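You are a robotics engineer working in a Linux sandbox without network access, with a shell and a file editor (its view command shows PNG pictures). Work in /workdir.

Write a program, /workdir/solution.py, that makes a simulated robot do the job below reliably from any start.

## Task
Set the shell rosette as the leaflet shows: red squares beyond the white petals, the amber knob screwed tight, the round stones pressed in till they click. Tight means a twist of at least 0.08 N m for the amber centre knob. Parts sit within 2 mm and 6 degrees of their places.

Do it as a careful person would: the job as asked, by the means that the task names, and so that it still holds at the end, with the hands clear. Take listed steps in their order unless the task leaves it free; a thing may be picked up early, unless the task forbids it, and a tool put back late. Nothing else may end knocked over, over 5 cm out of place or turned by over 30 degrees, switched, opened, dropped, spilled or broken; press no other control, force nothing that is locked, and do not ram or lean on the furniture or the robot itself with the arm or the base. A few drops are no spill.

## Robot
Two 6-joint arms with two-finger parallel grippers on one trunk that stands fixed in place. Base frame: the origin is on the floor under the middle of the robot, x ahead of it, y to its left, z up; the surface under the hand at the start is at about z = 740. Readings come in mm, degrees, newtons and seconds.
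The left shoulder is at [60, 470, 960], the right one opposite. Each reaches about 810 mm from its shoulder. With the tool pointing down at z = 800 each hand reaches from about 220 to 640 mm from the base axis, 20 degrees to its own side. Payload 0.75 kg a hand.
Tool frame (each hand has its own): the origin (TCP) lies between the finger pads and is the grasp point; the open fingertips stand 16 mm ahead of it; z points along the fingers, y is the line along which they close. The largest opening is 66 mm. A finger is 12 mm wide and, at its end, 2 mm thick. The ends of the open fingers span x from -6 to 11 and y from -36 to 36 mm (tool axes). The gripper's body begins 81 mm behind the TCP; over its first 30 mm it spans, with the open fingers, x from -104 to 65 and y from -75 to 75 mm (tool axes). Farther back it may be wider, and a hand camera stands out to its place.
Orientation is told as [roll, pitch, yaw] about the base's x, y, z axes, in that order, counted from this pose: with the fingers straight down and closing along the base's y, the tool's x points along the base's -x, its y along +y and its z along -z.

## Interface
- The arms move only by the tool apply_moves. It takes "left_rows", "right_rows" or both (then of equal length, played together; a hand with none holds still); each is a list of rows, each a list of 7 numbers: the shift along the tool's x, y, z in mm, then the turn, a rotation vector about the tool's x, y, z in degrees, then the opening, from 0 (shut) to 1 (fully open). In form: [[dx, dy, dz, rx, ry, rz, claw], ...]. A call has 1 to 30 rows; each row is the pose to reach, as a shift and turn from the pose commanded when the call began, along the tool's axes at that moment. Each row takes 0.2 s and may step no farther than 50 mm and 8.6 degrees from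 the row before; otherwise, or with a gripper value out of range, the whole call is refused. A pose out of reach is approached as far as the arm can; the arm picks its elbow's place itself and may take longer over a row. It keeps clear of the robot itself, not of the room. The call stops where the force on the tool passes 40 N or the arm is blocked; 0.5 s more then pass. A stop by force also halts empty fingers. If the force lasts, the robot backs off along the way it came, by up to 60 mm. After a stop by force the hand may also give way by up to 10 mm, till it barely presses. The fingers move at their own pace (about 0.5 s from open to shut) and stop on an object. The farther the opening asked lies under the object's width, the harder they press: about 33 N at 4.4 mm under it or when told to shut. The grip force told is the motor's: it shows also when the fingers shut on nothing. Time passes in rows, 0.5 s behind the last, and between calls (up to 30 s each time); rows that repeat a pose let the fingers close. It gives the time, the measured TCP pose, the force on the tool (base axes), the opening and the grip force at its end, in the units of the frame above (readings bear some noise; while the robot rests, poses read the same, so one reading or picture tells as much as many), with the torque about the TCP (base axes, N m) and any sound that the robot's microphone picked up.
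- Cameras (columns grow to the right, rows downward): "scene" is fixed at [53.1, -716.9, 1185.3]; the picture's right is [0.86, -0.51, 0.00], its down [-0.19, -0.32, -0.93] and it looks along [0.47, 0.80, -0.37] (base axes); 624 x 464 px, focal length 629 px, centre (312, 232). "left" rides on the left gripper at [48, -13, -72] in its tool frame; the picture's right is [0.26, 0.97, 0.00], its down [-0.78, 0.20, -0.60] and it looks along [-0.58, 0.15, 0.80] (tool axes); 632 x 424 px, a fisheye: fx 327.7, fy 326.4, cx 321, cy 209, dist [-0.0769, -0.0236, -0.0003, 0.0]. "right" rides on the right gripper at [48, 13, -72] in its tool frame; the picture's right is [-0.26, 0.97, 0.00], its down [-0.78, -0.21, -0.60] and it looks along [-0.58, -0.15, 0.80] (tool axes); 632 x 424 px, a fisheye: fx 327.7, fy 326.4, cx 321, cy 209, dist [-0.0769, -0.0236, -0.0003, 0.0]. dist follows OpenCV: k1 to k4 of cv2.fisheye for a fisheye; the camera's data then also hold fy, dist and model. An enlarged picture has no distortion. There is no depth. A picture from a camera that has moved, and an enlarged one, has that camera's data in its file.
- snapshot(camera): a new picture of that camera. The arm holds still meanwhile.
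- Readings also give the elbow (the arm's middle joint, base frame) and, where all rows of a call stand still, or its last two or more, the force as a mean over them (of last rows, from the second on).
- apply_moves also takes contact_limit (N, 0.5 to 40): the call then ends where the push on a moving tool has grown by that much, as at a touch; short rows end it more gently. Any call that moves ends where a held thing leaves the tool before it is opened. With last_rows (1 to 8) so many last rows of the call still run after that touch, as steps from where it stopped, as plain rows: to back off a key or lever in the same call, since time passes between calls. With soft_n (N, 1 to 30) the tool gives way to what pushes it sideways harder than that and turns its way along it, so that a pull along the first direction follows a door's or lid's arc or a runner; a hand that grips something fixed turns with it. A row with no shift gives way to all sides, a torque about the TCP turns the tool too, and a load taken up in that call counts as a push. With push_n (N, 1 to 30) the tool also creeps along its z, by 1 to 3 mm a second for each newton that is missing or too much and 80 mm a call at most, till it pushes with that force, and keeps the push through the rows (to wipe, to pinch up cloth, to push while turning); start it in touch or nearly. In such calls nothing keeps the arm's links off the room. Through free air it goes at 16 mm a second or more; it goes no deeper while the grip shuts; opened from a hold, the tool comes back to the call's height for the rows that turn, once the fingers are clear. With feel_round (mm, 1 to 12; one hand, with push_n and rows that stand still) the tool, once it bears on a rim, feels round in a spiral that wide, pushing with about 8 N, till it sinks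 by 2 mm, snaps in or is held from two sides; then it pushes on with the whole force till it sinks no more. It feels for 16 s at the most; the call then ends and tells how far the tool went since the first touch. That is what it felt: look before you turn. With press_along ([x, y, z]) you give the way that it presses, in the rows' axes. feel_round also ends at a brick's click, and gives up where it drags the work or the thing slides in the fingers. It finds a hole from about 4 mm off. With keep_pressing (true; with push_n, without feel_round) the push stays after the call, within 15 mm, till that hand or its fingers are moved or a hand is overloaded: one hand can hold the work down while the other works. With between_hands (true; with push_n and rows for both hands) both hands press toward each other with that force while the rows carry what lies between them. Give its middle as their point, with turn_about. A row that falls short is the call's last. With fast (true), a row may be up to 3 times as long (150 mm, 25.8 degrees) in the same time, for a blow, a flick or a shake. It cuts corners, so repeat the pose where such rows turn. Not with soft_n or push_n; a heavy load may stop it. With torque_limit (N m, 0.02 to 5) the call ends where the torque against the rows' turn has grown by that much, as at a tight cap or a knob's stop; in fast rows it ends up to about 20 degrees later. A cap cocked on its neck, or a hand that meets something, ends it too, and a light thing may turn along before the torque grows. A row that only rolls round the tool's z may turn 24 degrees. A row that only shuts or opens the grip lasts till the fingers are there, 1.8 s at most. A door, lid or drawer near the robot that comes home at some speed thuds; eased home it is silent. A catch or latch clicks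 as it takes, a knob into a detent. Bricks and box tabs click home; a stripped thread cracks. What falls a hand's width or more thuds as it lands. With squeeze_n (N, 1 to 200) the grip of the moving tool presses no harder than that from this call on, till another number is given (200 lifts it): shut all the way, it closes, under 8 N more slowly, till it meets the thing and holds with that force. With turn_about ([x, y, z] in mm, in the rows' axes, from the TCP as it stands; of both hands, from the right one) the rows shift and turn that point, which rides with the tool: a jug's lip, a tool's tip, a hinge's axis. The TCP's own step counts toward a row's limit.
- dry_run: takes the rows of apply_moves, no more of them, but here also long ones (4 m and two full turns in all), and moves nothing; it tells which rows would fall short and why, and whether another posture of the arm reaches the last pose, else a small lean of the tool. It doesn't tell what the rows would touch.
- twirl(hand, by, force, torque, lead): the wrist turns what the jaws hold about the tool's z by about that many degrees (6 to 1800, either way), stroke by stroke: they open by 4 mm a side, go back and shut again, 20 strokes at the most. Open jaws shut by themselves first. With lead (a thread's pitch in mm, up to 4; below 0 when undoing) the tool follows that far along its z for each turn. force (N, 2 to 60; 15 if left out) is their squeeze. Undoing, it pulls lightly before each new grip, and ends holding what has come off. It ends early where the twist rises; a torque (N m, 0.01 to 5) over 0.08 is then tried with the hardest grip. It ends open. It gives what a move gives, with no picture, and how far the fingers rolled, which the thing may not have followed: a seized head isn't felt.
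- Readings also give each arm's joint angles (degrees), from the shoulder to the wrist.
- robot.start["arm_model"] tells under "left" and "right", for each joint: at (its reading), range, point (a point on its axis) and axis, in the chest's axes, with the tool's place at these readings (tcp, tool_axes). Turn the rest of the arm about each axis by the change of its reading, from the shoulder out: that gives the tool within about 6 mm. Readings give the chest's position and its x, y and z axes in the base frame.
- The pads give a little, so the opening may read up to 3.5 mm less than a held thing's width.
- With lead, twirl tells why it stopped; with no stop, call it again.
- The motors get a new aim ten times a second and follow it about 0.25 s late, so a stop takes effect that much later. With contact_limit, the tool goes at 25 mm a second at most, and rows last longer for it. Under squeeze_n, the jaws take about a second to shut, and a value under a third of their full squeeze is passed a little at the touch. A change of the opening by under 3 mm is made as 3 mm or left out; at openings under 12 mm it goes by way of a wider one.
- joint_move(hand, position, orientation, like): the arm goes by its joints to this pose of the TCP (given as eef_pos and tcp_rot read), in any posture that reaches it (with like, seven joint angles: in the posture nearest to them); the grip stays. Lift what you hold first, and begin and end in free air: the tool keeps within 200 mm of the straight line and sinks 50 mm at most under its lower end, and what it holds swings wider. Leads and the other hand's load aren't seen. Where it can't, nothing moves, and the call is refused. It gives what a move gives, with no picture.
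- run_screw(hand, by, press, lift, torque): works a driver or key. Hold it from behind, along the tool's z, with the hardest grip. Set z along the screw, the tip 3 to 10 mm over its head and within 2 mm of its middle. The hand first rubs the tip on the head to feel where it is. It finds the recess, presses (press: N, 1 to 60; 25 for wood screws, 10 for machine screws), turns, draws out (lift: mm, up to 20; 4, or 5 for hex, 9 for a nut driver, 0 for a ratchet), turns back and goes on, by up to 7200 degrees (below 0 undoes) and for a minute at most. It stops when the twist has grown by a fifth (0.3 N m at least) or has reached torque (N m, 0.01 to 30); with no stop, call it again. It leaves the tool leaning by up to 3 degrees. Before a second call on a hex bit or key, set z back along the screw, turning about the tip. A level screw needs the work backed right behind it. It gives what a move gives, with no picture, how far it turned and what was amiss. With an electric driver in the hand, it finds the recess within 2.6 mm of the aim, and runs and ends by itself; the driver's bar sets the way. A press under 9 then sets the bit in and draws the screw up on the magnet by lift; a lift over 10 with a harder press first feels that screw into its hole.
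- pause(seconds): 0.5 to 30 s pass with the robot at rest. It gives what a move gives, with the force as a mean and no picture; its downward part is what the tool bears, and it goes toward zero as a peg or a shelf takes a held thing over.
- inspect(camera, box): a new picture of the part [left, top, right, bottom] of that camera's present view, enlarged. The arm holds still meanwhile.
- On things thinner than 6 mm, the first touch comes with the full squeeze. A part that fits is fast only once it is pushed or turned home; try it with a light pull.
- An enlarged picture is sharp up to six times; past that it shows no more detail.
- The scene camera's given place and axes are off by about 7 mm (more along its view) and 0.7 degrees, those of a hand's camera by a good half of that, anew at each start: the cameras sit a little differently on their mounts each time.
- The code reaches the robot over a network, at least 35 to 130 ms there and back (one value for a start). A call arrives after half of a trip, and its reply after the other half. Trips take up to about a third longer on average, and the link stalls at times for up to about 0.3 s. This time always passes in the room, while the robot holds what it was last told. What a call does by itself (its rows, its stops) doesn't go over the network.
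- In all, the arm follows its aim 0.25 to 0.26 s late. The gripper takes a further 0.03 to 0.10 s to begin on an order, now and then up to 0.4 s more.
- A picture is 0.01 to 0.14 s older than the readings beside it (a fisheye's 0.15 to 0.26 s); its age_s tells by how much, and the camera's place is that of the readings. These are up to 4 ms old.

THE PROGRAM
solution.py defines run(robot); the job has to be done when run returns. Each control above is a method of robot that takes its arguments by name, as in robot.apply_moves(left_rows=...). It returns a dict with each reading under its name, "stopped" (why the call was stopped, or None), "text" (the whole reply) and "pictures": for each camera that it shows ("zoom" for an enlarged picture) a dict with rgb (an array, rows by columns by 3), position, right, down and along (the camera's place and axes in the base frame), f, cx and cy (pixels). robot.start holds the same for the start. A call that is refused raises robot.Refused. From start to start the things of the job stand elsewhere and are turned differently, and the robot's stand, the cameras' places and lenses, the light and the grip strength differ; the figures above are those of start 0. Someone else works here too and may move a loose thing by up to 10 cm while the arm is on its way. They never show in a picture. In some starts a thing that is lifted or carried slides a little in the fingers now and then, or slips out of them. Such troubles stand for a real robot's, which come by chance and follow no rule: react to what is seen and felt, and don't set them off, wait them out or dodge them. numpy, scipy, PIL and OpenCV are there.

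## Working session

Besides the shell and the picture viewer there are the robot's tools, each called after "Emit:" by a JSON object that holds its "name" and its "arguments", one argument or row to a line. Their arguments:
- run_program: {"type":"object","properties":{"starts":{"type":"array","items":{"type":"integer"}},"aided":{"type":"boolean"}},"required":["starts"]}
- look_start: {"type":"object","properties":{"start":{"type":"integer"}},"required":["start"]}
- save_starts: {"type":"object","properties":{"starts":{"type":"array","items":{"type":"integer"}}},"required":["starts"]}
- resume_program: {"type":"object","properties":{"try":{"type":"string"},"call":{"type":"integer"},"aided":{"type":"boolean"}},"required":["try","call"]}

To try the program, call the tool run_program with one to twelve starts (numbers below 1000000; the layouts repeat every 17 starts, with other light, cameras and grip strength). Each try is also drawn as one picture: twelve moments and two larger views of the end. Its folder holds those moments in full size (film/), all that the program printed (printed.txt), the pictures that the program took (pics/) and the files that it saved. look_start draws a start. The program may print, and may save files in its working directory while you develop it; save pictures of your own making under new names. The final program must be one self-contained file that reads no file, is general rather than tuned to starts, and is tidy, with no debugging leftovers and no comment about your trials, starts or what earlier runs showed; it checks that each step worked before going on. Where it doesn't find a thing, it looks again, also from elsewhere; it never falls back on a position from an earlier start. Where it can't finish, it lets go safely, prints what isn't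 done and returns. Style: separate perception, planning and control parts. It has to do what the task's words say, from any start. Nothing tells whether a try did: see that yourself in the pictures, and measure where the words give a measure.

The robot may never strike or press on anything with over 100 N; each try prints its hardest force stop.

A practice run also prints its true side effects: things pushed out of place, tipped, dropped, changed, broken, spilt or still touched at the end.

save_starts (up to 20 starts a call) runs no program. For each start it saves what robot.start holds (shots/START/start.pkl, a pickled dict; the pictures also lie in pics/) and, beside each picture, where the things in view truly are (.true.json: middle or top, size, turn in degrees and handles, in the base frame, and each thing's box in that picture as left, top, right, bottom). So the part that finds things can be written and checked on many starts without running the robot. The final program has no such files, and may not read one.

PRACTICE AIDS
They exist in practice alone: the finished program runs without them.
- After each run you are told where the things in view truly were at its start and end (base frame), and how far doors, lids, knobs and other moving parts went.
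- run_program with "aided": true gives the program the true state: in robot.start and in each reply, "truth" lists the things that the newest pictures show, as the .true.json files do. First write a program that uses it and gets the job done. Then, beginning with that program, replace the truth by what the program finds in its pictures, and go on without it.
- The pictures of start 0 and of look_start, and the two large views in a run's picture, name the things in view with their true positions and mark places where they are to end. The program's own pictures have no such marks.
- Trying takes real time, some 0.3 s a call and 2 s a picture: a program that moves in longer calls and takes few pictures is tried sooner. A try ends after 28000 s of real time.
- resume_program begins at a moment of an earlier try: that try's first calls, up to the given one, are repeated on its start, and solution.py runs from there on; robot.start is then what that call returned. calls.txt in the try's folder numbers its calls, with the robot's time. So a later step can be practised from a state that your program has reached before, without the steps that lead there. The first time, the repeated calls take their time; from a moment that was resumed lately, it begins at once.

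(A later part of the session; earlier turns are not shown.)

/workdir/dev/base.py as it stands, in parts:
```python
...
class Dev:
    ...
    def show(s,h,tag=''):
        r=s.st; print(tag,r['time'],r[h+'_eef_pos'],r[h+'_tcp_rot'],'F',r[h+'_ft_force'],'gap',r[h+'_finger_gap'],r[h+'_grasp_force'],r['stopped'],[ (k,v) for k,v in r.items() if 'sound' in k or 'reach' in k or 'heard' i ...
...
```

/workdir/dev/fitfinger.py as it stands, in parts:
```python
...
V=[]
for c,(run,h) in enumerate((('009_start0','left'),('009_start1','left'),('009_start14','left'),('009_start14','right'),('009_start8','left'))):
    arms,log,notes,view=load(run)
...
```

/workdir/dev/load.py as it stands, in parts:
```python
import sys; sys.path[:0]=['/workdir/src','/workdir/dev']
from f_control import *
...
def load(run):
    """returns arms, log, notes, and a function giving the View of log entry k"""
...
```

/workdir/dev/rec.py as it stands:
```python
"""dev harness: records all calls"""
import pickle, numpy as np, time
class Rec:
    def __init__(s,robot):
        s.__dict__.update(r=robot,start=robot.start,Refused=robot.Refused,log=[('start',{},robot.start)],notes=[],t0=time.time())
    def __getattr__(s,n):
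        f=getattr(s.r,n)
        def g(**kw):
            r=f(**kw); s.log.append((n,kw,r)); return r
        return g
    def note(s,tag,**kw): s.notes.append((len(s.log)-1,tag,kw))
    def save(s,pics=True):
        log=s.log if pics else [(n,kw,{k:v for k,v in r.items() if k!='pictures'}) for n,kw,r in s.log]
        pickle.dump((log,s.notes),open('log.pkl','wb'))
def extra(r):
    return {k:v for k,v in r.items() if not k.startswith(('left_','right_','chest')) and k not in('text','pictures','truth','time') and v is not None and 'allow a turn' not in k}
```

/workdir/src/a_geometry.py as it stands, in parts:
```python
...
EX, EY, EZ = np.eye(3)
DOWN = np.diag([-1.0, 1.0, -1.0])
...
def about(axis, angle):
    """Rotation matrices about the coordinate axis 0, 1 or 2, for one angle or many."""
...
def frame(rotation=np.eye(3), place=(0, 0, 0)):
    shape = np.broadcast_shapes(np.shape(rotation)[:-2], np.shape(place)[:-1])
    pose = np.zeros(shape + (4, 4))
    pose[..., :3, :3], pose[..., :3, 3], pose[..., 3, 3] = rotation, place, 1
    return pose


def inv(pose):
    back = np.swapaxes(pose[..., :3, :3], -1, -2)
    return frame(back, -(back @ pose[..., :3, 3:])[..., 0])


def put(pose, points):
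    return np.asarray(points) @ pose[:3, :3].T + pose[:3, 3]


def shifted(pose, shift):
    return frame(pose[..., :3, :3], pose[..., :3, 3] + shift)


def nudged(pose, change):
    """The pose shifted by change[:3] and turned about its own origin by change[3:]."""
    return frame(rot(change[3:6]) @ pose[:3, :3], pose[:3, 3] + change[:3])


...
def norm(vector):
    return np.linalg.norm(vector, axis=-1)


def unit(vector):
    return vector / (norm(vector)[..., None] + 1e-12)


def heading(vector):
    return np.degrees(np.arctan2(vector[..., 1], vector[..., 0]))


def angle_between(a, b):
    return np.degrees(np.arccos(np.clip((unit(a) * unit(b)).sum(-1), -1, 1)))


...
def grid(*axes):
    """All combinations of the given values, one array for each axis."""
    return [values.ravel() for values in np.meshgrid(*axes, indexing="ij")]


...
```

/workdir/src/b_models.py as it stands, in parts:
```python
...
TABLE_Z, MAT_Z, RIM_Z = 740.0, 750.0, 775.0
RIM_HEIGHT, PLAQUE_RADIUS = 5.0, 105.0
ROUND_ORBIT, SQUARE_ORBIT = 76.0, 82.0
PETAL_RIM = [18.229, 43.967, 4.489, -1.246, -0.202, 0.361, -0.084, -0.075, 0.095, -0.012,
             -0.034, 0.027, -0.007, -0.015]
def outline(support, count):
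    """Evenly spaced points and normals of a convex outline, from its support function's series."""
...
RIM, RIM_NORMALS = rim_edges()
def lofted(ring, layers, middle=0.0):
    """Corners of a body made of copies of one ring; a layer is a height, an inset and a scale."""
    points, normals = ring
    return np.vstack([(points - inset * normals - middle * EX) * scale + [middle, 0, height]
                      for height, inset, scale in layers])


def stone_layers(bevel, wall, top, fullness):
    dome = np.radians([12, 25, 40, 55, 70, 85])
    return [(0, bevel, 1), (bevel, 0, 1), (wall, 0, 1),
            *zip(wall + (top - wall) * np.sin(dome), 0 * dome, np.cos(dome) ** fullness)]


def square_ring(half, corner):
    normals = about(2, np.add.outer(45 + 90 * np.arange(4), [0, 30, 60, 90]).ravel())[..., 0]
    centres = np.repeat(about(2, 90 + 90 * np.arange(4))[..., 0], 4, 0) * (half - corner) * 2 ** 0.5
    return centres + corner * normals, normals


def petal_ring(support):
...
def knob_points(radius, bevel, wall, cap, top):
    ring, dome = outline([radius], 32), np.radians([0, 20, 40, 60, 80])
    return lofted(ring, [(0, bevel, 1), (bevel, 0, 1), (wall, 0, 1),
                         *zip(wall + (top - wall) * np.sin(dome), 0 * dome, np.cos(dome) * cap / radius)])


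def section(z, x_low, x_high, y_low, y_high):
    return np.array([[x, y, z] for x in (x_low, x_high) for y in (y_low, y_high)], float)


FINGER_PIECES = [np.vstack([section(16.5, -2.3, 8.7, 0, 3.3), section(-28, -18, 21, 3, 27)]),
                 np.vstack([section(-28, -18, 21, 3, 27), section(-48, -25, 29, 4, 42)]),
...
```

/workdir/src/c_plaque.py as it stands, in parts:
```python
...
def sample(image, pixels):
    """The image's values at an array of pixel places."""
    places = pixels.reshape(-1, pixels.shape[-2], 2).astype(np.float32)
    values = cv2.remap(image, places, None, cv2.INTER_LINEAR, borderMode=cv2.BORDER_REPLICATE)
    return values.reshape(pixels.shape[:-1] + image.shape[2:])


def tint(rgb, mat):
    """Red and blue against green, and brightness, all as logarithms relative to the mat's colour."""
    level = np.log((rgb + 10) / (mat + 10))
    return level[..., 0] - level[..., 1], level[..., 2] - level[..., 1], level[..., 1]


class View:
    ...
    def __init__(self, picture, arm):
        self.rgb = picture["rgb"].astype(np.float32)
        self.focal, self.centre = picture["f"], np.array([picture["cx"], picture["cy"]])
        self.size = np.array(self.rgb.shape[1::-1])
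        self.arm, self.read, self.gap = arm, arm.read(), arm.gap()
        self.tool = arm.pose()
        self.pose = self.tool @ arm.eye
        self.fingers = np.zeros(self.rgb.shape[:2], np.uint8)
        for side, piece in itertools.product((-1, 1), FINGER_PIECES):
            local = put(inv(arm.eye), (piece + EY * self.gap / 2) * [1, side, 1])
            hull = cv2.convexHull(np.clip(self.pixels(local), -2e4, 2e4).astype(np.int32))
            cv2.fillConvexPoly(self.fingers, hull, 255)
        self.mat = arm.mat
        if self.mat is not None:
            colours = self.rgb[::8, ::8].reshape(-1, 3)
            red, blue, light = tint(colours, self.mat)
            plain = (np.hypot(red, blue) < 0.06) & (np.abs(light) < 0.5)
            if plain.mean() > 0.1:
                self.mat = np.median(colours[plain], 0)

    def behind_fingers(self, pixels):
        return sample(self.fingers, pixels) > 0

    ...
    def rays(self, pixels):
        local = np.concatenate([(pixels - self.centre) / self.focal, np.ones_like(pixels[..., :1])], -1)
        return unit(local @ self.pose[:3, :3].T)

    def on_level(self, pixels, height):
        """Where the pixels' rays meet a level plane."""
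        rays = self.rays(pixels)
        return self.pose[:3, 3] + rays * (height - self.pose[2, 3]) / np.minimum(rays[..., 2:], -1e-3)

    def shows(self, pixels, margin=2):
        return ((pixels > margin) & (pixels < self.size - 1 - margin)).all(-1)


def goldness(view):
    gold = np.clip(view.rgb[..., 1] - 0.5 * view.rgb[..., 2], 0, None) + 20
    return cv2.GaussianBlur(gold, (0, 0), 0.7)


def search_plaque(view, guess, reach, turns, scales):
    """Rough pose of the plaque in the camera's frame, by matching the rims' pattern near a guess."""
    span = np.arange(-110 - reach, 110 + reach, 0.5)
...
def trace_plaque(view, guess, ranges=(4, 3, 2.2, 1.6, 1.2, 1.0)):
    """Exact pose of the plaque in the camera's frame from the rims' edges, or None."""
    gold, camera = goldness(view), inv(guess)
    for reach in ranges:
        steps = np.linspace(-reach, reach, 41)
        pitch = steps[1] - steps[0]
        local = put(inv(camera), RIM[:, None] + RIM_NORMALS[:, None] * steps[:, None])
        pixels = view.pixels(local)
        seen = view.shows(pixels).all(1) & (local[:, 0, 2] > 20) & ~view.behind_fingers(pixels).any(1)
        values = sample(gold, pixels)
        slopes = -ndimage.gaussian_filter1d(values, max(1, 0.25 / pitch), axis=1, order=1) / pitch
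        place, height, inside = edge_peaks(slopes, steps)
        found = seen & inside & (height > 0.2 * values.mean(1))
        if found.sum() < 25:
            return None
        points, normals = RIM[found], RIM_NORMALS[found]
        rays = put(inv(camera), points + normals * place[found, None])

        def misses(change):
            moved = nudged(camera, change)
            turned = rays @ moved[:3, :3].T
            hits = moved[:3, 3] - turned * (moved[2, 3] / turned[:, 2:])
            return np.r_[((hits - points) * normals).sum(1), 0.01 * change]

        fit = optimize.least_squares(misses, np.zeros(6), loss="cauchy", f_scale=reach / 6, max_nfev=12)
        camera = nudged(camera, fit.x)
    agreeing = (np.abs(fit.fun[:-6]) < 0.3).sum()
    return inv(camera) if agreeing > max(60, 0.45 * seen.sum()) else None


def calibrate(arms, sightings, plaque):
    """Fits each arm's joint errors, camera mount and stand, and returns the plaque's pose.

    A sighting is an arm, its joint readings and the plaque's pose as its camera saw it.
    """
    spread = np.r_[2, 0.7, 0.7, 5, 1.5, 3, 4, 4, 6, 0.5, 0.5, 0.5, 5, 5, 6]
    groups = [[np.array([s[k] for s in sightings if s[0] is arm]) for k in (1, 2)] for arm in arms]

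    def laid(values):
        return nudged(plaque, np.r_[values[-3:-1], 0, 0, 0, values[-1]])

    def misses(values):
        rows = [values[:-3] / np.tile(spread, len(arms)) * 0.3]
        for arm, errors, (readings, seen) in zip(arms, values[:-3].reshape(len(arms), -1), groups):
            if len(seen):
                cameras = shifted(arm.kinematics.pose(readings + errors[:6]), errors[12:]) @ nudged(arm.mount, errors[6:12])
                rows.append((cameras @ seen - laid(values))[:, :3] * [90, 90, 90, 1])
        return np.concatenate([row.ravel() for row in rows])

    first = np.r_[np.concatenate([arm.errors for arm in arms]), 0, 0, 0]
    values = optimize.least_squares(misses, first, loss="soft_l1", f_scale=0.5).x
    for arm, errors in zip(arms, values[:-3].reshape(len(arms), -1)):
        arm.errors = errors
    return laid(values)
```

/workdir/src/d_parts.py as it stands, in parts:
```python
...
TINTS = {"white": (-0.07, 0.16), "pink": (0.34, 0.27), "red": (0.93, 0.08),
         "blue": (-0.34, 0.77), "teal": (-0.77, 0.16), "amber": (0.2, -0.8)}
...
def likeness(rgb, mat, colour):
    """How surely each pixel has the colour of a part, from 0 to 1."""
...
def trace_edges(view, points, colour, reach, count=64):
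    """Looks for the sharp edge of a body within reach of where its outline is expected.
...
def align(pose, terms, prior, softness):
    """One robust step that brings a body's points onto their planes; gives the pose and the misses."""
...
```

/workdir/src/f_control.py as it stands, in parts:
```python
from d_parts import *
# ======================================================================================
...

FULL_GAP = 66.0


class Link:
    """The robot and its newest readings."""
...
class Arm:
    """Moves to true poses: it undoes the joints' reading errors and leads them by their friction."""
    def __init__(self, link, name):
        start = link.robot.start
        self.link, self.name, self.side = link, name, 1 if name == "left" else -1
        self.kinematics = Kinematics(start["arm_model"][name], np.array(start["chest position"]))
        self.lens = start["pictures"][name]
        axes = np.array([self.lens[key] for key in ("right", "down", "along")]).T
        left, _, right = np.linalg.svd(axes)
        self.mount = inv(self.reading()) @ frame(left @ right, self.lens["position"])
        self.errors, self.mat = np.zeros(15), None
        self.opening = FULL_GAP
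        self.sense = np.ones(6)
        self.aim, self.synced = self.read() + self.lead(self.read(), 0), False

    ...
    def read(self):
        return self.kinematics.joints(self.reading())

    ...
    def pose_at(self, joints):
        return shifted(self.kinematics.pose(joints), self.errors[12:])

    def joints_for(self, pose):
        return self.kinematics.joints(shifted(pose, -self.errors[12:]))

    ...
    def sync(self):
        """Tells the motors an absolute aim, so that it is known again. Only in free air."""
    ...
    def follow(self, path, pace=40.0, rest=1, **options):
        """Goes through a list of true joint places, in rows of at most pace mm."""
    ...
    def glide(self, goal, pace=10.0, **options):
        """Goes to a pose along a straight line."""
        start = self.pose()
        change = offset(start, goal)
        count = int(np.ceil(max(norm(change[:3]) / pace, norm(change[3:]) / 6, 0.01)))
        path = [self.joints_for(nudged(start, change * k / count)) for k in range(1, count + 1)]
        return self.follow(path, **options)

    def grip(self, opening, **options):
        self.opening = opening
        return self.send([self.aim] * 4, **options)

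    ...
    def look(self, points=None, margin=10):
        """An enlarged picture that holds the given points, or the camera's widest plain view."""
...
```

View /workdir/tmp/a.png

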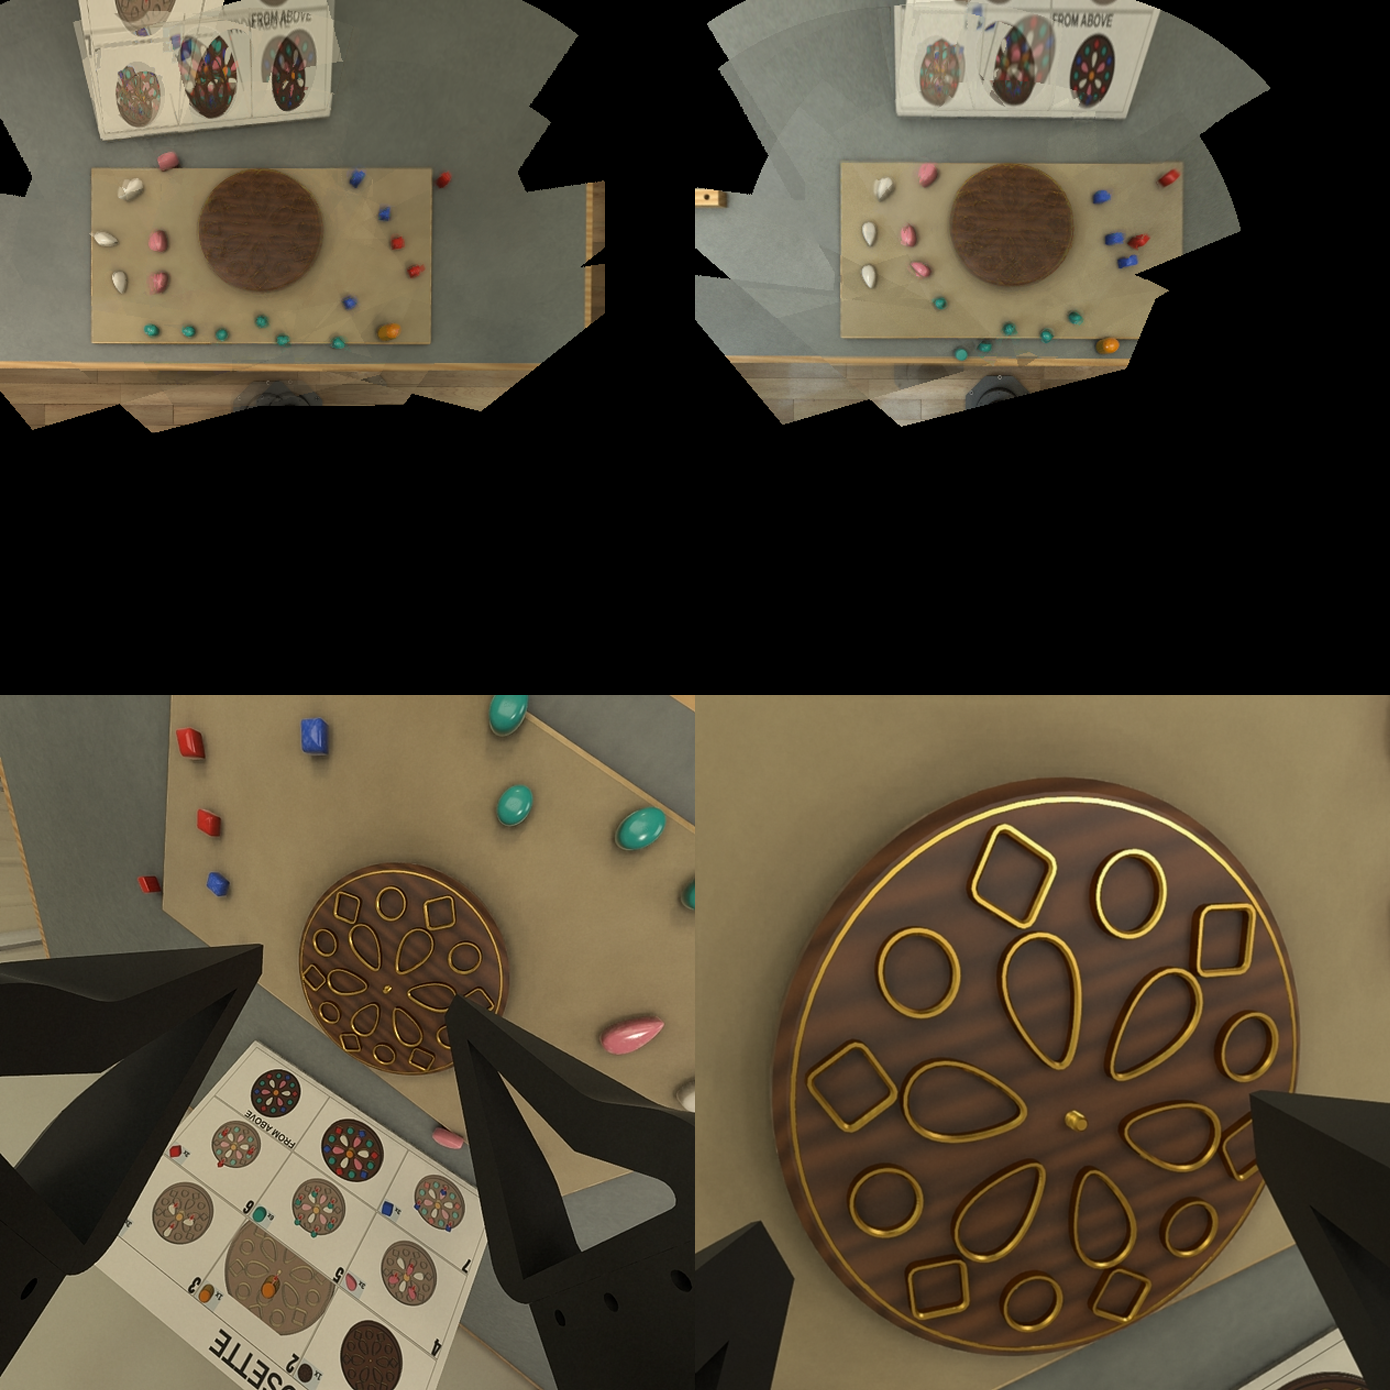

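```bash
cd /workdir; python3 - <<'E'
import pickle,numpy as np
p=pickle.load(open('shots/1/start.pkl','rb'))['pictures']['scene']; C=p['position']
ray=lambda u,v:(u-p['cx'])/p['f']*p['right']+(v-p['cy'])/p['f']*p['down']+p['along']
g=lambda r:C+r*(740-C[2])/r[2]
a,b=g(ray(515.5,319)),g(ray(383,233)); d=(b-a)/np.linalg.norm(b-a); r=ray(605.5,124.4); t=C+r*((a-C)@d)/(r@d); print(a,b,t,np.linalg.norm(t-a),np.degrees(np.arctan2(t[2]-740,np.hypot(*(t-a)[:2]))))
E
python3 - <<'E'
s=open('/workdir/src/c_plaque.py').read()
a=s.index('def calibrate(')
s=s[:a]+'''def flat_pose(pose, height):
    """The pose laid level at a height."""
    return frame(about(2, heading(pose[:3, 0])), np.r_[pose[:2, 3], height])


def calibrate(arms, sightings):
    """Fits each arm's joint errors, camera mount and stand; gives the median misfit.

    A sighting is an arm, its joint readings and the plaque's pose as its camera saw it. The plaque
    lies level, and sightings close in time agree about it unless it was moved between them. Edges
    of the fingertips, where an arm has seen them, tie its camera to its tool.
    """
    spread = np.r_[1.5, 0.5, 0.5, 4, 1.5, 3, 4, 4, 6, 0.5, 0.5, 0.5, 1, 1, 2]
    owners = np.array([arms.index(sighting[0]) for sighting in sightings])
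    readings, seen = (np.array([sighting[k] for sighting in sightings]) for k in (1, 2))

    def misses(values):
        plaques, rows = np.zeros_like(seen), [0.3 * values / np.tile(spread, len(arms))]
        for k, (arm, errors) in enumerate(zip(arms, values.reshape(len(arms), -1))):
            eye, own = nudged(arm.mount, errors[6:12]), owners == k
            tools = shifted(arm.kinematics.pose(readings[own] + errors[:6]), errors[12:])
            plaques[own] = tools @ eye @ seen[own]
            points, normals = arm.finger_edges
            rows.append(0.6 * (put(inv(eye), points) * normals).sum(1))
        rows += [plaques[:, 2, 3] - RIM_Z, 150 * plaques[:, :2, 2]]
        for lag in (1, 2, 3):
            rows.append((plaques[lag:] - plaques[:-lag])[:, :2, ::3] * [80, 0.5])
        return np.concatenate([row.ravel() for row in rows])

    values = np.concatenate([arm.errors for arm in arms])
    for softness in (6, 2, 0.6):
        values = optimize.least_squares(misses, values, loss="cauchy", f_scale=softness, max_nfev=15).x
    for arm, errors in zip(arms, values.reshape(len(arms), -1)):
        arm.errors = errors
    return np.median(np.abs(misses(values)[len(values):]))
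'''
s=s.replace("    agreeing = (np.abs(fit.fun[:-6]) < 0.3).sum()\n","    agreeing = (np.abs(fit.fun[:-6]) < max(0.3, 0.6 * camera[2, 3] / view.focal)).sum()\n")
s=s.replace('''        self.tool = arm.pose()
        self.pose = self.tool @ arm.eye
''','')
s=s.replace('''        self.fingers = np.zeros(self.rgb.shape[:2], np.uint8)
        for side, piece in itertools.product((-1, 1), FINGER_PIECES):
            local = put(inv(arm.eye), (piece + EY * self.gap / 2) * [1, side, 1])
            hull = cv2.convexHull(np.clip(self.pixels(local), -2e4, 2e4).astype(np.int32))
            cv2.fillConvexPoly(self.fingers, hull, 255)
        self.mat = arm.mat
''','''        self.refresh()

    def refresh(self):
        """Takes over what is now known of the arm: its errors, and the mat's colour in its camera."""
        arm = self.arm
        self.tool = arm.pose_at(self.read + arm.errors[:6])
        self.pose = self.tool @ arm.eye
        self.fingers = np.zeros(self.rgb.shape[:2], np.uint8)
        for side, piece in itertools.product((-1, 1), FINGER_PIECES):
            local = put(inv(arm.eye), (piece + EY * self.gap / 2) * [1, side, 1])
            hull = cv2.convexHull(np.clip(self.pixels(local), -2e4, 2e4).astype(np.int32))
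            cv2.fillConvexPoly(self.fingers, hull, 255)
        self.mat = arm.mat
''')
s=s.replace('''    def shows(self, pixels, margin=2):
        return ((pixels > margin) & (pixels < self.size - 1 - margin)).all(-1)
''','''    def shows(self, pixels, margin=2):
        return ((pixels > margin) & (pixels < self.size - 1 - margin)).all(-1)

    def colours_at(self, points):
        """The colours of base frame points; not a number where they aren't well seen."""
        local = put(inv(self.pose), points)
        pixels = self.pixels(local)
        seen = self.shows(pixels) & ~self.behind_fingers(pixels) & (local[..., 2] > 30)
        seen &= self.pose[2, 3] - points[..., 2] > 0.45 * norm(local)
        return np.where(seen[..., None], sample(self.rgb, pixels), np.nan)
''')
open('/workdir/src/c_plaque.py','w').write(s)
m=open('/workdir/src/b_models.py').read()
a=m.index('FINGER_PIECES')
m=m[:a]+'''# One finger in the tool's frame, with y counted outward from half the opening.
FINGER_END = np.vstack([section(16, -1.46, 8.46, -0.16, 1.82), section(-20, -15.3, 17.4, 3.86, 3.86),
                        section(-20, -12, 14.9, 19.3, 19.3)])
FINGER_PIECES = [np.vstack([section(16.3, -1.9, 8.9, -0.5, 2.3), section(-28, -19, 20, 4.4, 24)]),
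                 np.vstack([section(-28, -19, 20, 4.4, 24), section(-48, -25, 25, 5, 38)]),
                 np.vstack([section(-48, -25, 25, 5, 38), section(-72, -25, 25, 5, 38)])]
FINGER_POINTS = np.array([[np.interp(z, [-48, 16], x), np.interp(z, [-48, 16], y), z]
                          for z in (16, 13, 9, 4, -3, -11, -21, -34, -48, -65)
                          for x in ([-25, -1.5], [0, 3.5], [25, 8.5]) for y in ([6, -0.2], [35, 1.9])])
HAND_POINTS = np.vstack([np.transpose(grid([-30, 35], [-75, -38, 0, 38, 75], [-81])),
                         np.transpose(grid([38, 66], [-28, 0, 28], [-60, -90])),
                         np.transpose(grid([-104, -70], [-25, 0, 25], [-81])),
                         np.transpose(grid([-115, 45], [-35, 35], [-125])),
                         np.transpose(grid([-40, 40], [-40, 40], [-210]))])


def hand_points(gap):
    """Points all over the hand, in the tool's frame; those of the fingers come first."""
    finger = FINGER_POINTS + EY * gap / 2
    return np.vstack([finger, finger * [1, -1, 1], HAND_POINTS])
'''
open('/workdir/src/b_models.py','w').write(m)
d=open('/workdir/src/d_parts.py').read()
d+='''

def finger_edges(view):
    """Points on the fingertips' outlines, and the planes in the camera's frame that they are seen in."""
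    shift = np.zeros(3)
    for reach in (3, 1.5, 0.8):
        fingers = [(FINGER_END + EY * view.gap / 2) * [1, side, 1] + shift for side in (-1, 1)]
        traces = [trace_edges(view, put(view.tool, finger), None, reach, 90) for finger in fingers]
        places, normals, clear = (np.concatenate(values) for values in zip(*traces))
        points = put(inv(view.tool), places) - shift
        found = (clear > 0.5) & (points[:, 2] > -5)
        term = places[found], normals[found], normals[found] @ view.pose[:3, 3], clear[found]
        rigid = view.tool, np.diag([0.05] * 3 + [1e3] * 3)
        shift = shift + (inv(view.tool) @ align(view.tool, [term], rigid, reach / 4)[0])[:3, 3]
    return points[found], normals[found] @ view.pose[:3, :3]


def mat_colour(views, plaque):
    """The colour of the mat, from a ring round the near side of the plaque."""
    radius, angle = grid([120, 130, 140], np.arange(80, 280, 5))
    ring = plaque[:3, 3] * [1, 1, 0] + MAT_Z * EZ + radius[:, None] * about(2, angle)[..., 0]
    colours = np.vstack([view.colours_at(ring) for view in views])
    colours = colours[colours[:, 0] > 1.2 * colours[:, 2]]
    return np.median(colours, 0)


def chart(views):
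    """The table from above: a grid of places, and the median tint that the views give each."""
    x, y = np.meshgrid(np.arange(150, 950, 2.0), np.arange(-560, 560, 2.0), indexing="ij")
    places = np.stack([x, y, np.full_like(x, MAT_Z)], -1)
    tints = np.sort([np.stack(tint(view.colours_at(places), view.mat), -1).astype(np.float16) for view in views], 0)
    middle = (~np.isnan(tints)).sum(0, keepdims=True) // 2
    return places, np.nan_to_num(np.take_along_axis(tints, middle, 0)[0].astype(np.float32), nan=-1)


def find_mat(places, tints, plaque):
    """The mat's pose and half sizes: the patch of its colour that the plaque lies on."""
    plain = (norm(tints[..., :2]) < 0.09) & (np.abs(tints[..., 2]) < 0.6)
    distance = norm(places[..., :2] - plaque[:2, 3])
    labels, _ = ndimage.label(ndimage.binary_opening(plain & (distance > PLAQUE_RADIUS), np.ones((9, 9))))
    near = np.bincount(labels[(labels > 0) & (distance < 170)]).argmax()
    middle, size, turn = cv2.minAreaRect(places[labels == near][:, :2].astype(np.float32))
    quarter = round(turn / 90)
    return frame(about(2, turn - 90 * quarter), np.r_[middle, MAT_Z]), np.roll(size, quarter) / 2 + 1


def find_leaflet(places, tints, mat, half):
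    """Pose and half width of the leaflet's foot: the first step up in brightness behind the mat."""
    depth = put(inv(mat), places)[..., 0] - half[0]
    light = ndimage.uniform_filter(tints[..., 2], 3)
    rise = np.roll(light, -2, 0) - np.roll(light, 3, 0)
    steps = (rise > 0.22) & (np.roll(light, -2, 0) > -0.1) & (depth > 20) & (depth < 200) & (np.roll(light, 4, 0) > -0.9)
    columns = np.flatnonzero(steps.any(0))
    feet = places[steps.argmax(0)[columns], columns]
    best = np.zeros(len(feet), bool)
    for a, b in itertools.combinations(feet[::6], 2):
        if abs(b[0] - a[0]) < 0.4 * abs(b[1] - a[1]):
            best = max(best, np.abs(np.cross(feet - a, unit(b - a))[:, 2]) < 4, key=np.sum)
    if best.sum() < 80:
        return mat @ frame(place=[half[0] + 35, 0, TABLE_Z - MAT_Z]), half[1]
    slope, start = np.polyfit(feet[best, 1], feet[best, 0], 1)
    middle = (feet[best, 1].min() + feet[best, 1].max()) / 2
    pose = frame(about(2, -np.degrees(np.arctan(slope))), [start + slope * middle, middle, TABLE_Z])
    return pose, max(np.ptp(feet[best, 1]) / 2, 210)


def spot_parts(view):
    """Colour, rough place and worth of every patch in a picture that could be a part."""
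    spots = []
    for colour in TINTS:
        mask = (likeness(cv2.blur(view.rgb, (2, 2)), view.mat, colour) > 0.45) & (view.fingers == 0)
        mask = cv2.morphologyEx(mask.astype(np.uint8), cv2.MORPH_CLOSE, np.ones((3, 3), np.uint8))
        grain = int(max(2, (6 if colour == "amber" else 3) * view.focal / (view.pose[2, 3] - MAT_Z) / 1.2))
        mask = cv2.morphologyEx(mask, cv2.MORPH_OPEN, np.ones((grain, grain), np.uint8))
        _, _, boxes, middles = cv2.connectedComponentsWithStats(mask)
        for box, middle in zip(boxes[1:], middles[1:]):
            place = view.on_level(middle, MAT_Z + (15 if colour == "amber" else 7))
            local, ray = put(inv(view.pose), place), view.rays(middle)
            area = box[4] * (local[2] / view.focal) ** 2 * local[2] / norm(local)
            least, most = (300, 1800) if colour == "amber" else (130, 1500)
            if least < area < most and -ray[2] > 0.4 and box[4] > 0.3 * box[2] * box[3]:
                spots.append((colour, place, ray[2] ** 4 * min(area / least, 2.5)))
    return spots
'''
open('/workdir/src/d_parts.py','w').write(d)
f=open('/workdir/src/f_control.py').read()
f=f.replace("        self.errors, self.mat = np.zeros(15), None\n","        self.errors, self.mat, self.finger_edges = np.zeros(15), None, np.zeros((2, 0, 3))\n")
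open('/workdir/src/f_control.py','w').write(f)
E
cat > tmp/t.py <<'E'
import sys,time; sys.path[:0]=['/workdir/dev']
from load import *
for run in ('009_start14','009_start1'):
    arms,log,notes,view=load(run); plaque=[kw for k,t,kw in notes if t=='cal'][0]['plaque']
    last=max(k for k,t,kw in notes if t=='survey'); part=[k for k,t,kw in notes if t in('part','finger')]
    V=[view(k) for k,e in enumerate(log[:last+1]) if e[0]=='inspect' and k not in part]
    for a in arms.values(): a.mat=mat_colour([v for v in V if v.arm is a],plaque); print(a.mat)
    for v in V: v.refresh()
    t=time.time(); pl,ti=chart(V); mat,half=find_mat(pl,ti,plaque); lf=find_leaflet(pl,ti,mat,half)
    print(time.time()-t,mat[:3,3],heading(mat[:3,0]),half,lf[0][:3,3],heading(lf[0][:3,0]),lf[1]); t=time.time()
    S=[s for v in V if v.focal<300 for s in spot_parts(v)]; print(time.time()-t); G=[]
    for c,p,w in sorted(S,key=lambda s:-s[2]):
        for g in G:
            if g[0]==c and norm(g[1]-p)<20: g[2]+=w; g[3]+=1; break
        else: G.append([c,p,w,1])
    for c in TINTS: print(c,[(*g[1][:2].round().astype(int).tolist(),round(float(g[2]),1),g[3]) for g in G if g[0]==c])
    k=[k for k,t,kw in notes if t=='finger'][1]; v=view(k); P,N=finger_edges(v); print(len(P),np.percentile((put(inv(v.arm.eye),P)*N).sum(1),[5,50,95]))
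E
python3 tmp/t.py
```

```text
[ 735.28221447 -221.78530025  740.        ] [725.07172989 184.79317788 740.        ] [ 844.25915159 -219.04854118 1010.67484226] 291.801872688859 68.06343472923929
[145.03 124.39  86.31]
[132.03 116.    81.53]
0.9822487831115723 [485.  75. 750.] 0.0 [160. 310.] [706.59 236.   740.  ] 6.040830833121192 284.0
0.3645823001861572
white [(438, 333, 4.8, 3), (515, 359, 3.9, 3), (605, 308, 2.8, 4), (961, 309, 0.1, 1), (1036, 286, 0.0, 1)]
pink [(439, 258, 6.3, 4), (510, 257, 4.8, 4), (654, 252, 2.3, 5), (777, 32, 0.4, 4), (774, 180, 0.3, 3), (818, 51, 0.2, 2), (821, 22, 0.2, 2), (824, 179, 0.3, 3), (826, 158, 0.1, 1), (820, 219, 0.1, 1), (774, 155, 0.1, 1), (826, 126, 0.1, 1), (960, 289, 0.1, 1), (1029, 309, 0.1, 1), (1034, 263, 0.1, 1), (794, 178, 0.0, 1), (854, 160, 0.0, 1), (850, 201, 0.0, 1), (993, 319, 0.0, 1), (849, 46, 0.1, 2), (845, 6, 0.0, 1)]
red [(456, -199, 5.4, 5), (508, -168, 5.1, 4), (622, -253, 1.8, 3)]
blue [(399, -82, 7.3, 5), (559, -146, 3.2, 3), (625, -90, 1.2, 3), (853, 217, 0.2, 1), (872, 236, 0.1, 1), (871, 289, 0.1, 1)]
teal [(348, 273, 4.1, 3), (366, 75, 10.0, 6), (334, 40, 8.2, 5), (328, -61, 7.1, 4), (347, 206, 4.7, 3), (342, 148, 7.3, 4)]
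amber [(345, -147, 3.2, 3), (595, 72, 0.4, 1), (598, 107, 0.3, 1), (526, 115, 0.2, 1)]
74 [-0.26  0.02  0.13]
[138.96 124.55  90.06]
[144.02 130.03  95.47]
0.8033440113067627 [495. -24. 750.] 0.0 [160. 311.] [736.34 116.   740.  ] -0.6637927498791499 348.0
0.22853589057922363
white [(450, 234, 5.9, 3), (526, 234, 4.2, 3), (607, 206, 3.7, 5)]
pink [(461, 137, 7.9, 5), (522, 158, 4.9, 4), (629, 124, 2.4, 4), (795, -20, 0.5, 3), (846, 6, 0.2, 1), (782, -164, 0.2, 2), (845, -34, 0.3, 2), (824, -156, 0.2, 1), (823, -185, 0.2, 1), (848, -65, 0.1, 1), (1020, 39, 0.1, 1)]
red [(511, -247, 0.3, 1), (621, -298, 0.2, 1), (893, -9, 0.1, 1)]
blue [(592, -181, 1.5, 2), (517, -204, 0.4, 1), (474, -227, 0.4, 1), (908, 43, 0.1, 1), (909, 18, 0.1, 1)]
teal [(399, 104, 6.9, 4), (321, 23, 3.6, 2), (375, -137, 3.4, 2), (341, -87, 4.0, 2), (307, 66, 3.8, 2), (355, -19, 5.2, 3)]
amber [(320, -187, 0.8, 1), (584, -89, 0.5, 2)]
72 [-0.28  0.34  0.58]
```

```bash
cd /workdir; python3 - <<'E'
d=open('/workdir/src/d_parts.py').read()
a=d.index("    if best.sum() < 80:"); b=d.index("def spot_parts")
d=d[:a]+'''    line = max(np.split(feet[best], np.flatnonzero(np.diff(feet[best, 1]) > 25) + 1), key=len)
    if len(line) < 80:
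        return mat @ frame(place=[half[0] + 35, 0, TABLE_Z - MAT_Z]), half[1]
    slope, start = np.polyfit(line[:, 1], line[:, 0], 1)
    middle, seen = (line[0, 1] + line[-1, 1]) / 2, np.ptp(line[:, 1]) / 2
    pose = frame(about(2, -np.degrees(np.arctan(slope))), [start + slope * middle - 5, middle, TABLE_Z])
    return pose, max(seen, 2 * LEAFLET_HALF - seen)


'''+d[b:]
open('/workdir/src/d_parts.py','w').write(d)
m=open('/workdir/src/b_models.py').read()
m=m.replace("ROUND_ORBIT, SQUARE_ORBIT","LEAFLET_HALF, LEAFLET_HEIGHT, LEAFLET_SLOPE = 210.0, 280.0, 70.0\nROUND_ORBIT, SQUARE_ORBIT",1)
a=m.index("def section(")
m=m[:a]+'''class Shape:
    """A kind of part: a convex body standing on the origin, its symmetry, and how it is gripped."""

    def __init__(self, name, corners, folds, grip_turn):
        self.name, self.corners, self.folds, self.grip_turn = name, corners, folds, grip_turn
        self.height = corners[:, 2].max()
        self.middle = np.array([np.median(corners[:, 0]), 0, 0.44 * self.height]) * [folds == 1, 1, 1]
        self.radius = norm(corners - self.middle).max()
        turn, slope = grid(np.arange(0, 360, 15), [-30, 0, 30, 60])
        self.normals = np.vstack([(about(2, turn) @ about(1, -slope))[..., 0], EZ, -EZ])
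        self.levels = (self.normals @ corners.T).max(1)
        self.twins = frame(about(2, np.arange(folds) * 360 / folds))

    def distance(self, points):
        """About how far points in the part's frame lie outside it."""
        return (points @ self.normals.T - self.levels).max(-1)


PETAL = Shape("petal", lofted(petal_ring(np.r_[PETAL_RIM[0] - 2.45, 0, PETAL_RIM[2:]]),
                              stone_layers(0.6, 10.7, 14.5, 1.4), -0.8), 1, 0)
ROUND = Shape("round stone", lofted(outline([10.5], 32), stone_layers(0.6, 10.7, 14.5, 1.4)), 24, 0)
SQUARE = Shape("square", lofted(square_ring(9, 2), stone_layers(0.6, 10.7, 14.5, 1.4)), 4, 45)
KNOB = Shape("knob", knob_points(15, 1, 24, 13, 33), 24, 0)
SHAPES = {"amber": KNOB, "white": PETAL, "pink": PETAL, "teal": ROUND, "red": SQUARE, "blue": SQUARE}


def seats(colour):
    """Poses in the plaque's frame that the parts of one colour are to end in."""
    orbit = {PETAL: PETAL_RIM[1], ROUND: ROUND_ORBIT, SQUARE: SQUARE_ORBIT, KNOB: 0}[SHAPES[colour]]
    turns = {"amber": [0], "teal": range(30, 360, 60), "white": range(0, 360, 120), "red": range(0, 360, 120)}
    return [frame(about(2, turn)) @ frame(place=[orbit, 0, -RIM_HEIGHT]) for turn in turns.get(colour, range(60, 360, 120))]


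'''+m[a:]
open('/workdir/src/b_models.py','w').write(m)
f=open('/workdir/src/f_control.py').read()
open('/workdir/src/f_control.py','w').write(f.replace('from d_parts','from e_planning'))
E
cat > src/e_planning.py <<'E'
from d_parts import *
# ======================================================================================
# Planning: the bench, free room, routes and viewpoints
# ======================================================================================


class Part:
    """A part on the bench: roughly placed at first, with a full pose once it is measured."""

    def __init__(self, colour, place):
        self.colour, self.shape = colour, SHAPES[colour]
        self.place, self.pose, self.seat = np.array(place), None, None
        self.held, self.tries = False, 0

    def lies_at(self, pose):
        self.pose, self.place = pose, put(pose, self.shape.middle)


class Bench:
    """All that is known about the things on the table."""

    STAND_FRONT, STAND_TOP = 165.0, 845.0

    def __init__(self):
        self.plaque = frame(place=[520, 30, RIM_Z])
        self.mat, self.mat_half = frame(place=[480, 30, MAT_Z]), np.array([200.0, 400.0])
        self.leaflet, self.leaflet_half = frame(place=[630, 30, TABLE_Z]), 500.0
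        self.parts = []

    def move_plaque(self, pose):
        self.plaque = pose
        for part in self.parts:
            if part.seat is not None:
                part.lies_at(pose @ part.seat)

    def off_mat(self, points):
        return (np.abs(put(inv(self.mat), points)[..., :2]) - self.mat_half).max(-1)

    def off_plaque(self, points):
        return norm(points[..., :2] - self.plaque[:2, 3]) - PLAQUE_RADIUS

    def off_leaflet(self, points):
        local, slope = put(inv(self.leaflet), points), np.radians(LEAFLET_SLOPE)
        front = local[..., 2] * np.cos(slope) - local[..., 0] * np.sin(slope)
        return np.maximum(front, np.maximum(np.abs(local[..., 1]) - self.leaflet_half, local[..., 2] - LEAFLET_HEIGHT))

    def off_ground(self, points):
        """Distance of points from the table, the mat and the plaque."""
        z = points[..., 2]
        return np.minimum(z - TABLE_Z, np.minimum(np.maximum(z - MAT_Z, self.off_mat(points)),
                                                  np.maximum(z - RIM_Z, self.off_plaque(points))))

    def off_furniture(self, points):
        stand = np.maximum(points[..., 0] - self.STAND_FRONT, points[..., 2] - self.STAND_TOP)
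        return np.minimum(stand, self.off_leaflet(points))

    def off_parts(self, points, but=None):
        """Distance of points from the parts, up to 30 mm."""
        distance = np.full(points.shape[:-1], 30.0)
        low = points[..., 2] < RIM_Z + 60
        near, least = points[low], distance[low]
        for part in self.parts:
            if part is not but and not part.held:
                rough = norm(near - part.place) - part.shape.radius
                close = rough < 10
                if part.pose is not None and close.any():
                    rough[close] = part.shape.distance(put(inv(part.pose), near[close]))
                least = np.minimum(least, rough)
        distance[low] = least
        return distance

    def room(self, tools, points, but=None):
        """For each tool pose, how far the given points of the hand stay from everything."""
        placed = points @ np.swapaxes(tools[..., :3, :3], -1, -2) + tools[..., None, :3, 3]
        around = np.minimum(self.off_ground(placed), self.off_furniture(placed) - 8)
        return np.minimum(around, self.off_parts(placed, but)).min(-1)


def tool_axes(yaw, tilt=0, lean=0):
    return about(2, yaw) @ DOWN @ about(1, tilt) @ about(0, lean)


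def strain(arm, joints):
    """What a posture costs: it is endless out of reach, and grows near the limits."""
    slack = arm.kinematics.slack(joints)
    cost = 2 * np.exp(-slack / 4) + (joints[..., 3] / 70) ** 2 + (joints[..., 5] / 200) ** 2
    return np.where(slack > 0, cost + 2 * np.exp((12 - joints[..., 4]) / 8), np.inf)


def route(bench, arm, goal, points, margin):
    """Joint places from where the arm is to the goal, raised wherever the hand needs more room."""
    start = arm.joints()
    count = int(np.clip(np.abs((goal - start) * [3, 3, 2, 1, 1, 0.6]).max() / 5, 2, 40)) + 1
    level = arm.pose_at(np.linspace(start, goal, count))
    room = bench.room(level, points)
    lifts = np.zeros(count)
    need = np.minimum(margin, max(room[0], room[-1]) + 20 * np.ptp(level[:, :3], axis=0).max() / 30)
    for _ in range(30):
        tight = room < need - 0.5
        if not tight.any():
            break
        lifts[tight] += 6
        room[tight] = bench.room(shifted(level[tight], lifts[tight, None] * EZ), points)
    lifts = ndimage.maximum_filter1d(lifts, 3)
    path = arm.joints_for(shifted(level, lifts[:, None] * EZ))
    return [*path[int(lifts[0] == 0):], goal][:count + int(lifts[0] > 0) - int(lifts[-1] == 0)]


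def viewpoints(bench, arm, target, distances, margin, least_steep):
    """Postures that put a target above the fingertips in the picture: joints, sight lines, costs."""
    yaw, tilt, lean, distance = grid(np.arange(-180, 180, 20), np.arange(-45, 31, 15), [-25, 0, 25], distances)
    axes, sight = tool_axes(yaw, tilt, lean), arm.eye[:3, :3] @ about(0, 16)[:, 2]
    tools = frame(axes, target - (axes @ (arm.eye[:3, 3] + distance[:, None] * sight)[..., None])[..., 0])
    joints, lines = arm.joints_for(tools), axes @ sight
    costs = strain(arm, joints)
    good = (costs < 3) & (-lines[:, 2] > least_steep)
    good[good] = bench.room(tools[good], hand_points(FULL_GAP)) > margin
    travel = norm((joints - arm.joints()) * [1, 1, 1, 1, 1, 0.7])
    return joints[good], lines[good], (0.3 * costs + travel / 150)[good]
E
python3 - <<'E'
import re
f=open('/workdir/src/f_control.py').read(); open('/workdir/src/f_control.py','w').write(f.replace("FULL_GAP = 66.0\n\n\n","\n"))
m=open('/workdir/src/b_models.py').read(); open('/workdir/src/b_models.py','w').write(m.replace("# One finger in","FULL_GAP = 66.0\n# One finger in"))
p=open('/workdir/src/e_planning.py').read()
p=p.replace('''    return [*path[int(lifts[0] == 0):], goal][:count + int(lifts[0] > 0) - int(lifts[-1] == 0)]
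''','''    return list(path[int(lifts[0] == 0):]) + [goal] * int(lifts[-1] > 0)
''').replace("    need = np.minimum(margin, max(room[0], room[-1]) + 20 * np.ptp(level[:, :3], axis=0).max() / 30)\n","    need = min(margin, max(room[0], room[-1]) + 0.5 * np.ptp(level[:, :3, 3], axis=0).max())\n")
p=p.replace('"""Distance of points from the parts, up to 30 mm."""\n        distance = np.full(points.shape[:-1], 30.0)\n        low = points[..., 2] < RIM_Z + 60','"""Distance of points from the parts; those well above them all count as far."""\n        distance = np.full(points.shape[:-1], 999.0)\n        low = points[..., 2] < RIM_Z + 70')
open('/workdir/src/e_planning.py','w').write(p)
E
cat > src/g_scout.py <<'E'
from f_control import *
# ======================================================================================
# Looking about: moves made for the sake of a picture
# ======================================================================================


class GiveUp(Exception):
    """The job can't be carried on."""


class Scout:
    """Carries the hand cameras about and keeps the picture of the bench up to date."""

    def __init__(self, arms, bench):
        self.arms, self.bench = arms, bench
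        self.active = None

    def travel(self, arm, joints, margin=25, load=np.zeros((0, 3)), pace=40):
        """Takes an arm to a posture, after the other one has made room."""
        if self.active is not arm:
            if self.active is not None:
                self.park(self.active)
            self.active = arm
        for _ in range(3):
            points = np.vstack([hand_points(max(arm.gap(), arm.opening)), load])
            if not arm.synced and self.bench.room(arm.pose(), points) > 10:
                arm.sync()
            if arm.follow(route(self.bench, arm, joints, points, margin), pace):
                return True
            if len(load):
                return False
            arm.glide(shifted(arm.pose(), 25 * EZ))
            pace /= 2
        return False

    def park(self, arm):
        self.active = arm
        home = frame(tool_axes(-10 * arm.side), [290, 480 * arm.side, 930])
        self.travel(arm, arm.joints_for(home), 50)
        self.active = None

    def face(self, arm, target, distances, margin, wish, least_steep=0.5):
        """Goes to the best viewpoint on a target; wish(joints, lines) adds to their costs."""
        joints, lines, costs = viewpoints(self.bench, arm, target, distances, margin, least_steep)
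        if not len(joints):
            return False
        arm.opening = FULL_GAP
        return self.travel(arm, joints[np.argmin(costs + wish(joints, lines))], min(margin, 60))

    def sight_plaque(self, arm, sure):
        """A picture of the plaque from where the arm is, and its pose in that camera (or None)."""
        guess = self.bench.plaque
        scales = (1,) if sure else (0.9, 0.95, 1, 1.05, 1.1)
        if sure:
            view = arm.look(put(guess, RIM), 20)
            local = trace_plaque(view, inv(view.pose) @ guess)
            if local is not None:
                return view, local
        view = arm.look()
        for reach in (40, 140):
            local = search_plaque(view, inv(view.pose) @ guess, reach, range(-30, 30, 3), scales)
            if local is not None:
                rough = view.pose @ local
                close = arm.look(put(rough, RIM), 25)
                local = search_plaque(close, inv(close.pose) @ rough, 15, (-2, 0, 2), (0.97, 1, 1.03))
                local = None if local is None else trace_plaque(close, local)
                if local is not None and angle_between((close.pose @ local)[:3, 2], EZ) < 12:
                    return close, local
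        return view, None

    def calibrate_arms(self):
        """Looks at the plaque from many sides with each arm, and fits the arms' errors to that."""
        sightings, views = [], []
        for arm in self.arms:
            arm.sync()
            self.park(arm)
        for arm in self.arms:
            visited, own = [], []
            while len(own) < 10 and len(visited) < 20:
                def wish(joints, lines):
                    novelty = np.min([norm((joints - q) * [3, 2, 2, 1.5, 1.5, 0.6]) for q in visited or [999]], 0)
                    return -novelty / 15 if own else 8 * lines[:, 2] - np.minimum(novelty, 80) / 15
                distances, margin = ([170, 220], 50) if own else ([280], 90)
                self.face(arm, self.bench.plaque[:3, 3], distances, margin, wish, 0.65)
                visited.append(arm.joints())
                view, local = self.sight_plaque(arm, len(own) >= 2)
                if local is not None:
                    own.append(view)
                    sightings.append((arm, view.read, local))
                    calibrate(self.arms, sightings)
                    view.refresh()
                    self.bench.plaque = flat_pose(view.pose @ local, RIM_Z)
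            if len(own) < 5:
                raise GiveUp(f"the {arm.name} hand's camera doesn't find the plaque")
            for view in own:
                view.refresh()
            arm.mat = mat_colour(own, self.bench.plaque)
            edges = []
            self.face(arm, self.bench.plaque[:3, 3] + [-90, 140 * arm.side, -25], [170], 40, lambda q, lines: lines[:, 2])
            for gap in (12, 40, FULL_GAP):
                arm.grip(gap)
                edges.append(finger_edges(arm.look(put(arm.pose(), [[0, y * (gap / 2 + 8), 5] for y in (-1, 1)]))))
            arm.finger_edges = [np.vstack(values) for values in zip(*edges)]
            misfit = calibrate(self.arms, sightings)
            views += own + self.sweep(arm)
        for view in views:
            view.refresh()
        self.bench.plaque = flat_pose(own[-1].pose @ sightings[-1][2], RIM_Z)
        return views, misfit

    def sweep(self, arm, spots=((-170, 50), (-130, 240), (40, 280)), height=270):
        """Wide pictures of the arm's own half of the bench."""
        views = []
        for x, y in spots:
            target = np.r_[self.bench.plaque[:2, 3] + [x, y * arm.side], MAT_Z]
            if self.face(arm, target, [height], 70, lambda joints, lines: 6 * lines[:, 2]):
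                views.append(arm.look())
        return views

    def survey(self):
        """Calibrates the arms, and finds the mat, the leaflet and the parts."""
        views, misfit = self.calibrate_arms()
        places, tints = chart(views)
        bench = self.bench
        bench.mat, bench.mat_half = find_mat(places, tints, bench.plaque)
        bench.leaflet, bench.leaflet_half = find_leaflet(places, tints, bench.mat, bench.mat_half)
        self.take_stock([view for view in views if view.focal < 300])
        return misfit

    def take_stock(self, views):
        """Lists anew the loose parts that these pictures show."""
        bench, groups = self.bench, []
        for colour, place, worth in sorted((s for view in views for s in spot_parts(view)), key=lambda s: -s[2]):
            if bench.off_leaflet(place) < 0 or bench.off_mat(place) > 160 or bench.off_plaque(place) < 0:
                continue
            group = next((g for g in groups if g[0].colour == colour and norm(g[0].place - place) < 22), None)
            if group is None:
                groups.append([Part(colour, place), worth])
            else:
                group[1] += worth
        bench.parts = [part for part in bench.parts if part.seat is not None]
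        for part, _ in sorted(groups, key=lambda group: -group[1]):
            if sum(other.colour == part.colour for other in bench.parts) < len(seats(part.colour)):
                bench.parts.append(part)
E
cat > solution.py <<'E'
import sys; sys.path[:0]=['/workdir/src','/workdir/dev']
from g_scout import *
from rec import *
np.set_printoptions(precision=2,suppress=True,linewidth=170)
def run(robot):
  robot=Rec(robot)
  try:
    link=Link(robot); arms=[Arm(link,h) for h in ('left','right')]; bench=Bench(); S=Scout(arms,bench)
    print('misfit',S.survey(),time.time()-robot.t0,len(bench.parts),bench.plaque[:3,3],bench.mat_half,bench.leaflet[:2,3],bench.leaflet_half)
    for a in arms: print(a.errors)
    robot.note('cal',errors=[a.errors for a in arms],mat=[a.mat for a in arms],plaque=bench.plaque)
    for arm in arms[::-1]:
      for colour in (('amber','red','blue','teal') if arm.side<0 else ('teal','white','pink')):
        part=min((p for p in bench.parts if p.colour==colour),key=lambda p:norm(p.place-arm.kinematics.shoulder)); used=[]
        for k in range(7 if colour=='amber' else 5):
            if S.face(arm,part.place,[135],12,lambda q,l:-8*np.min([norm(l-u) for u in used],0) if used else 8*l[:,2],0.3):
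                v=arm.look(part.place+np.transpose(grid(*[[-1,1]]*3))*part.shape.radius,6); used.append(unit(part.place-v.pose[:3,3])); robot.note('part',name=colour,p=part.place,t=None)
    S.park(arm); print(time.time()-robot.t0)
  finally: robot.save()
E
```

```text
(no output)
```

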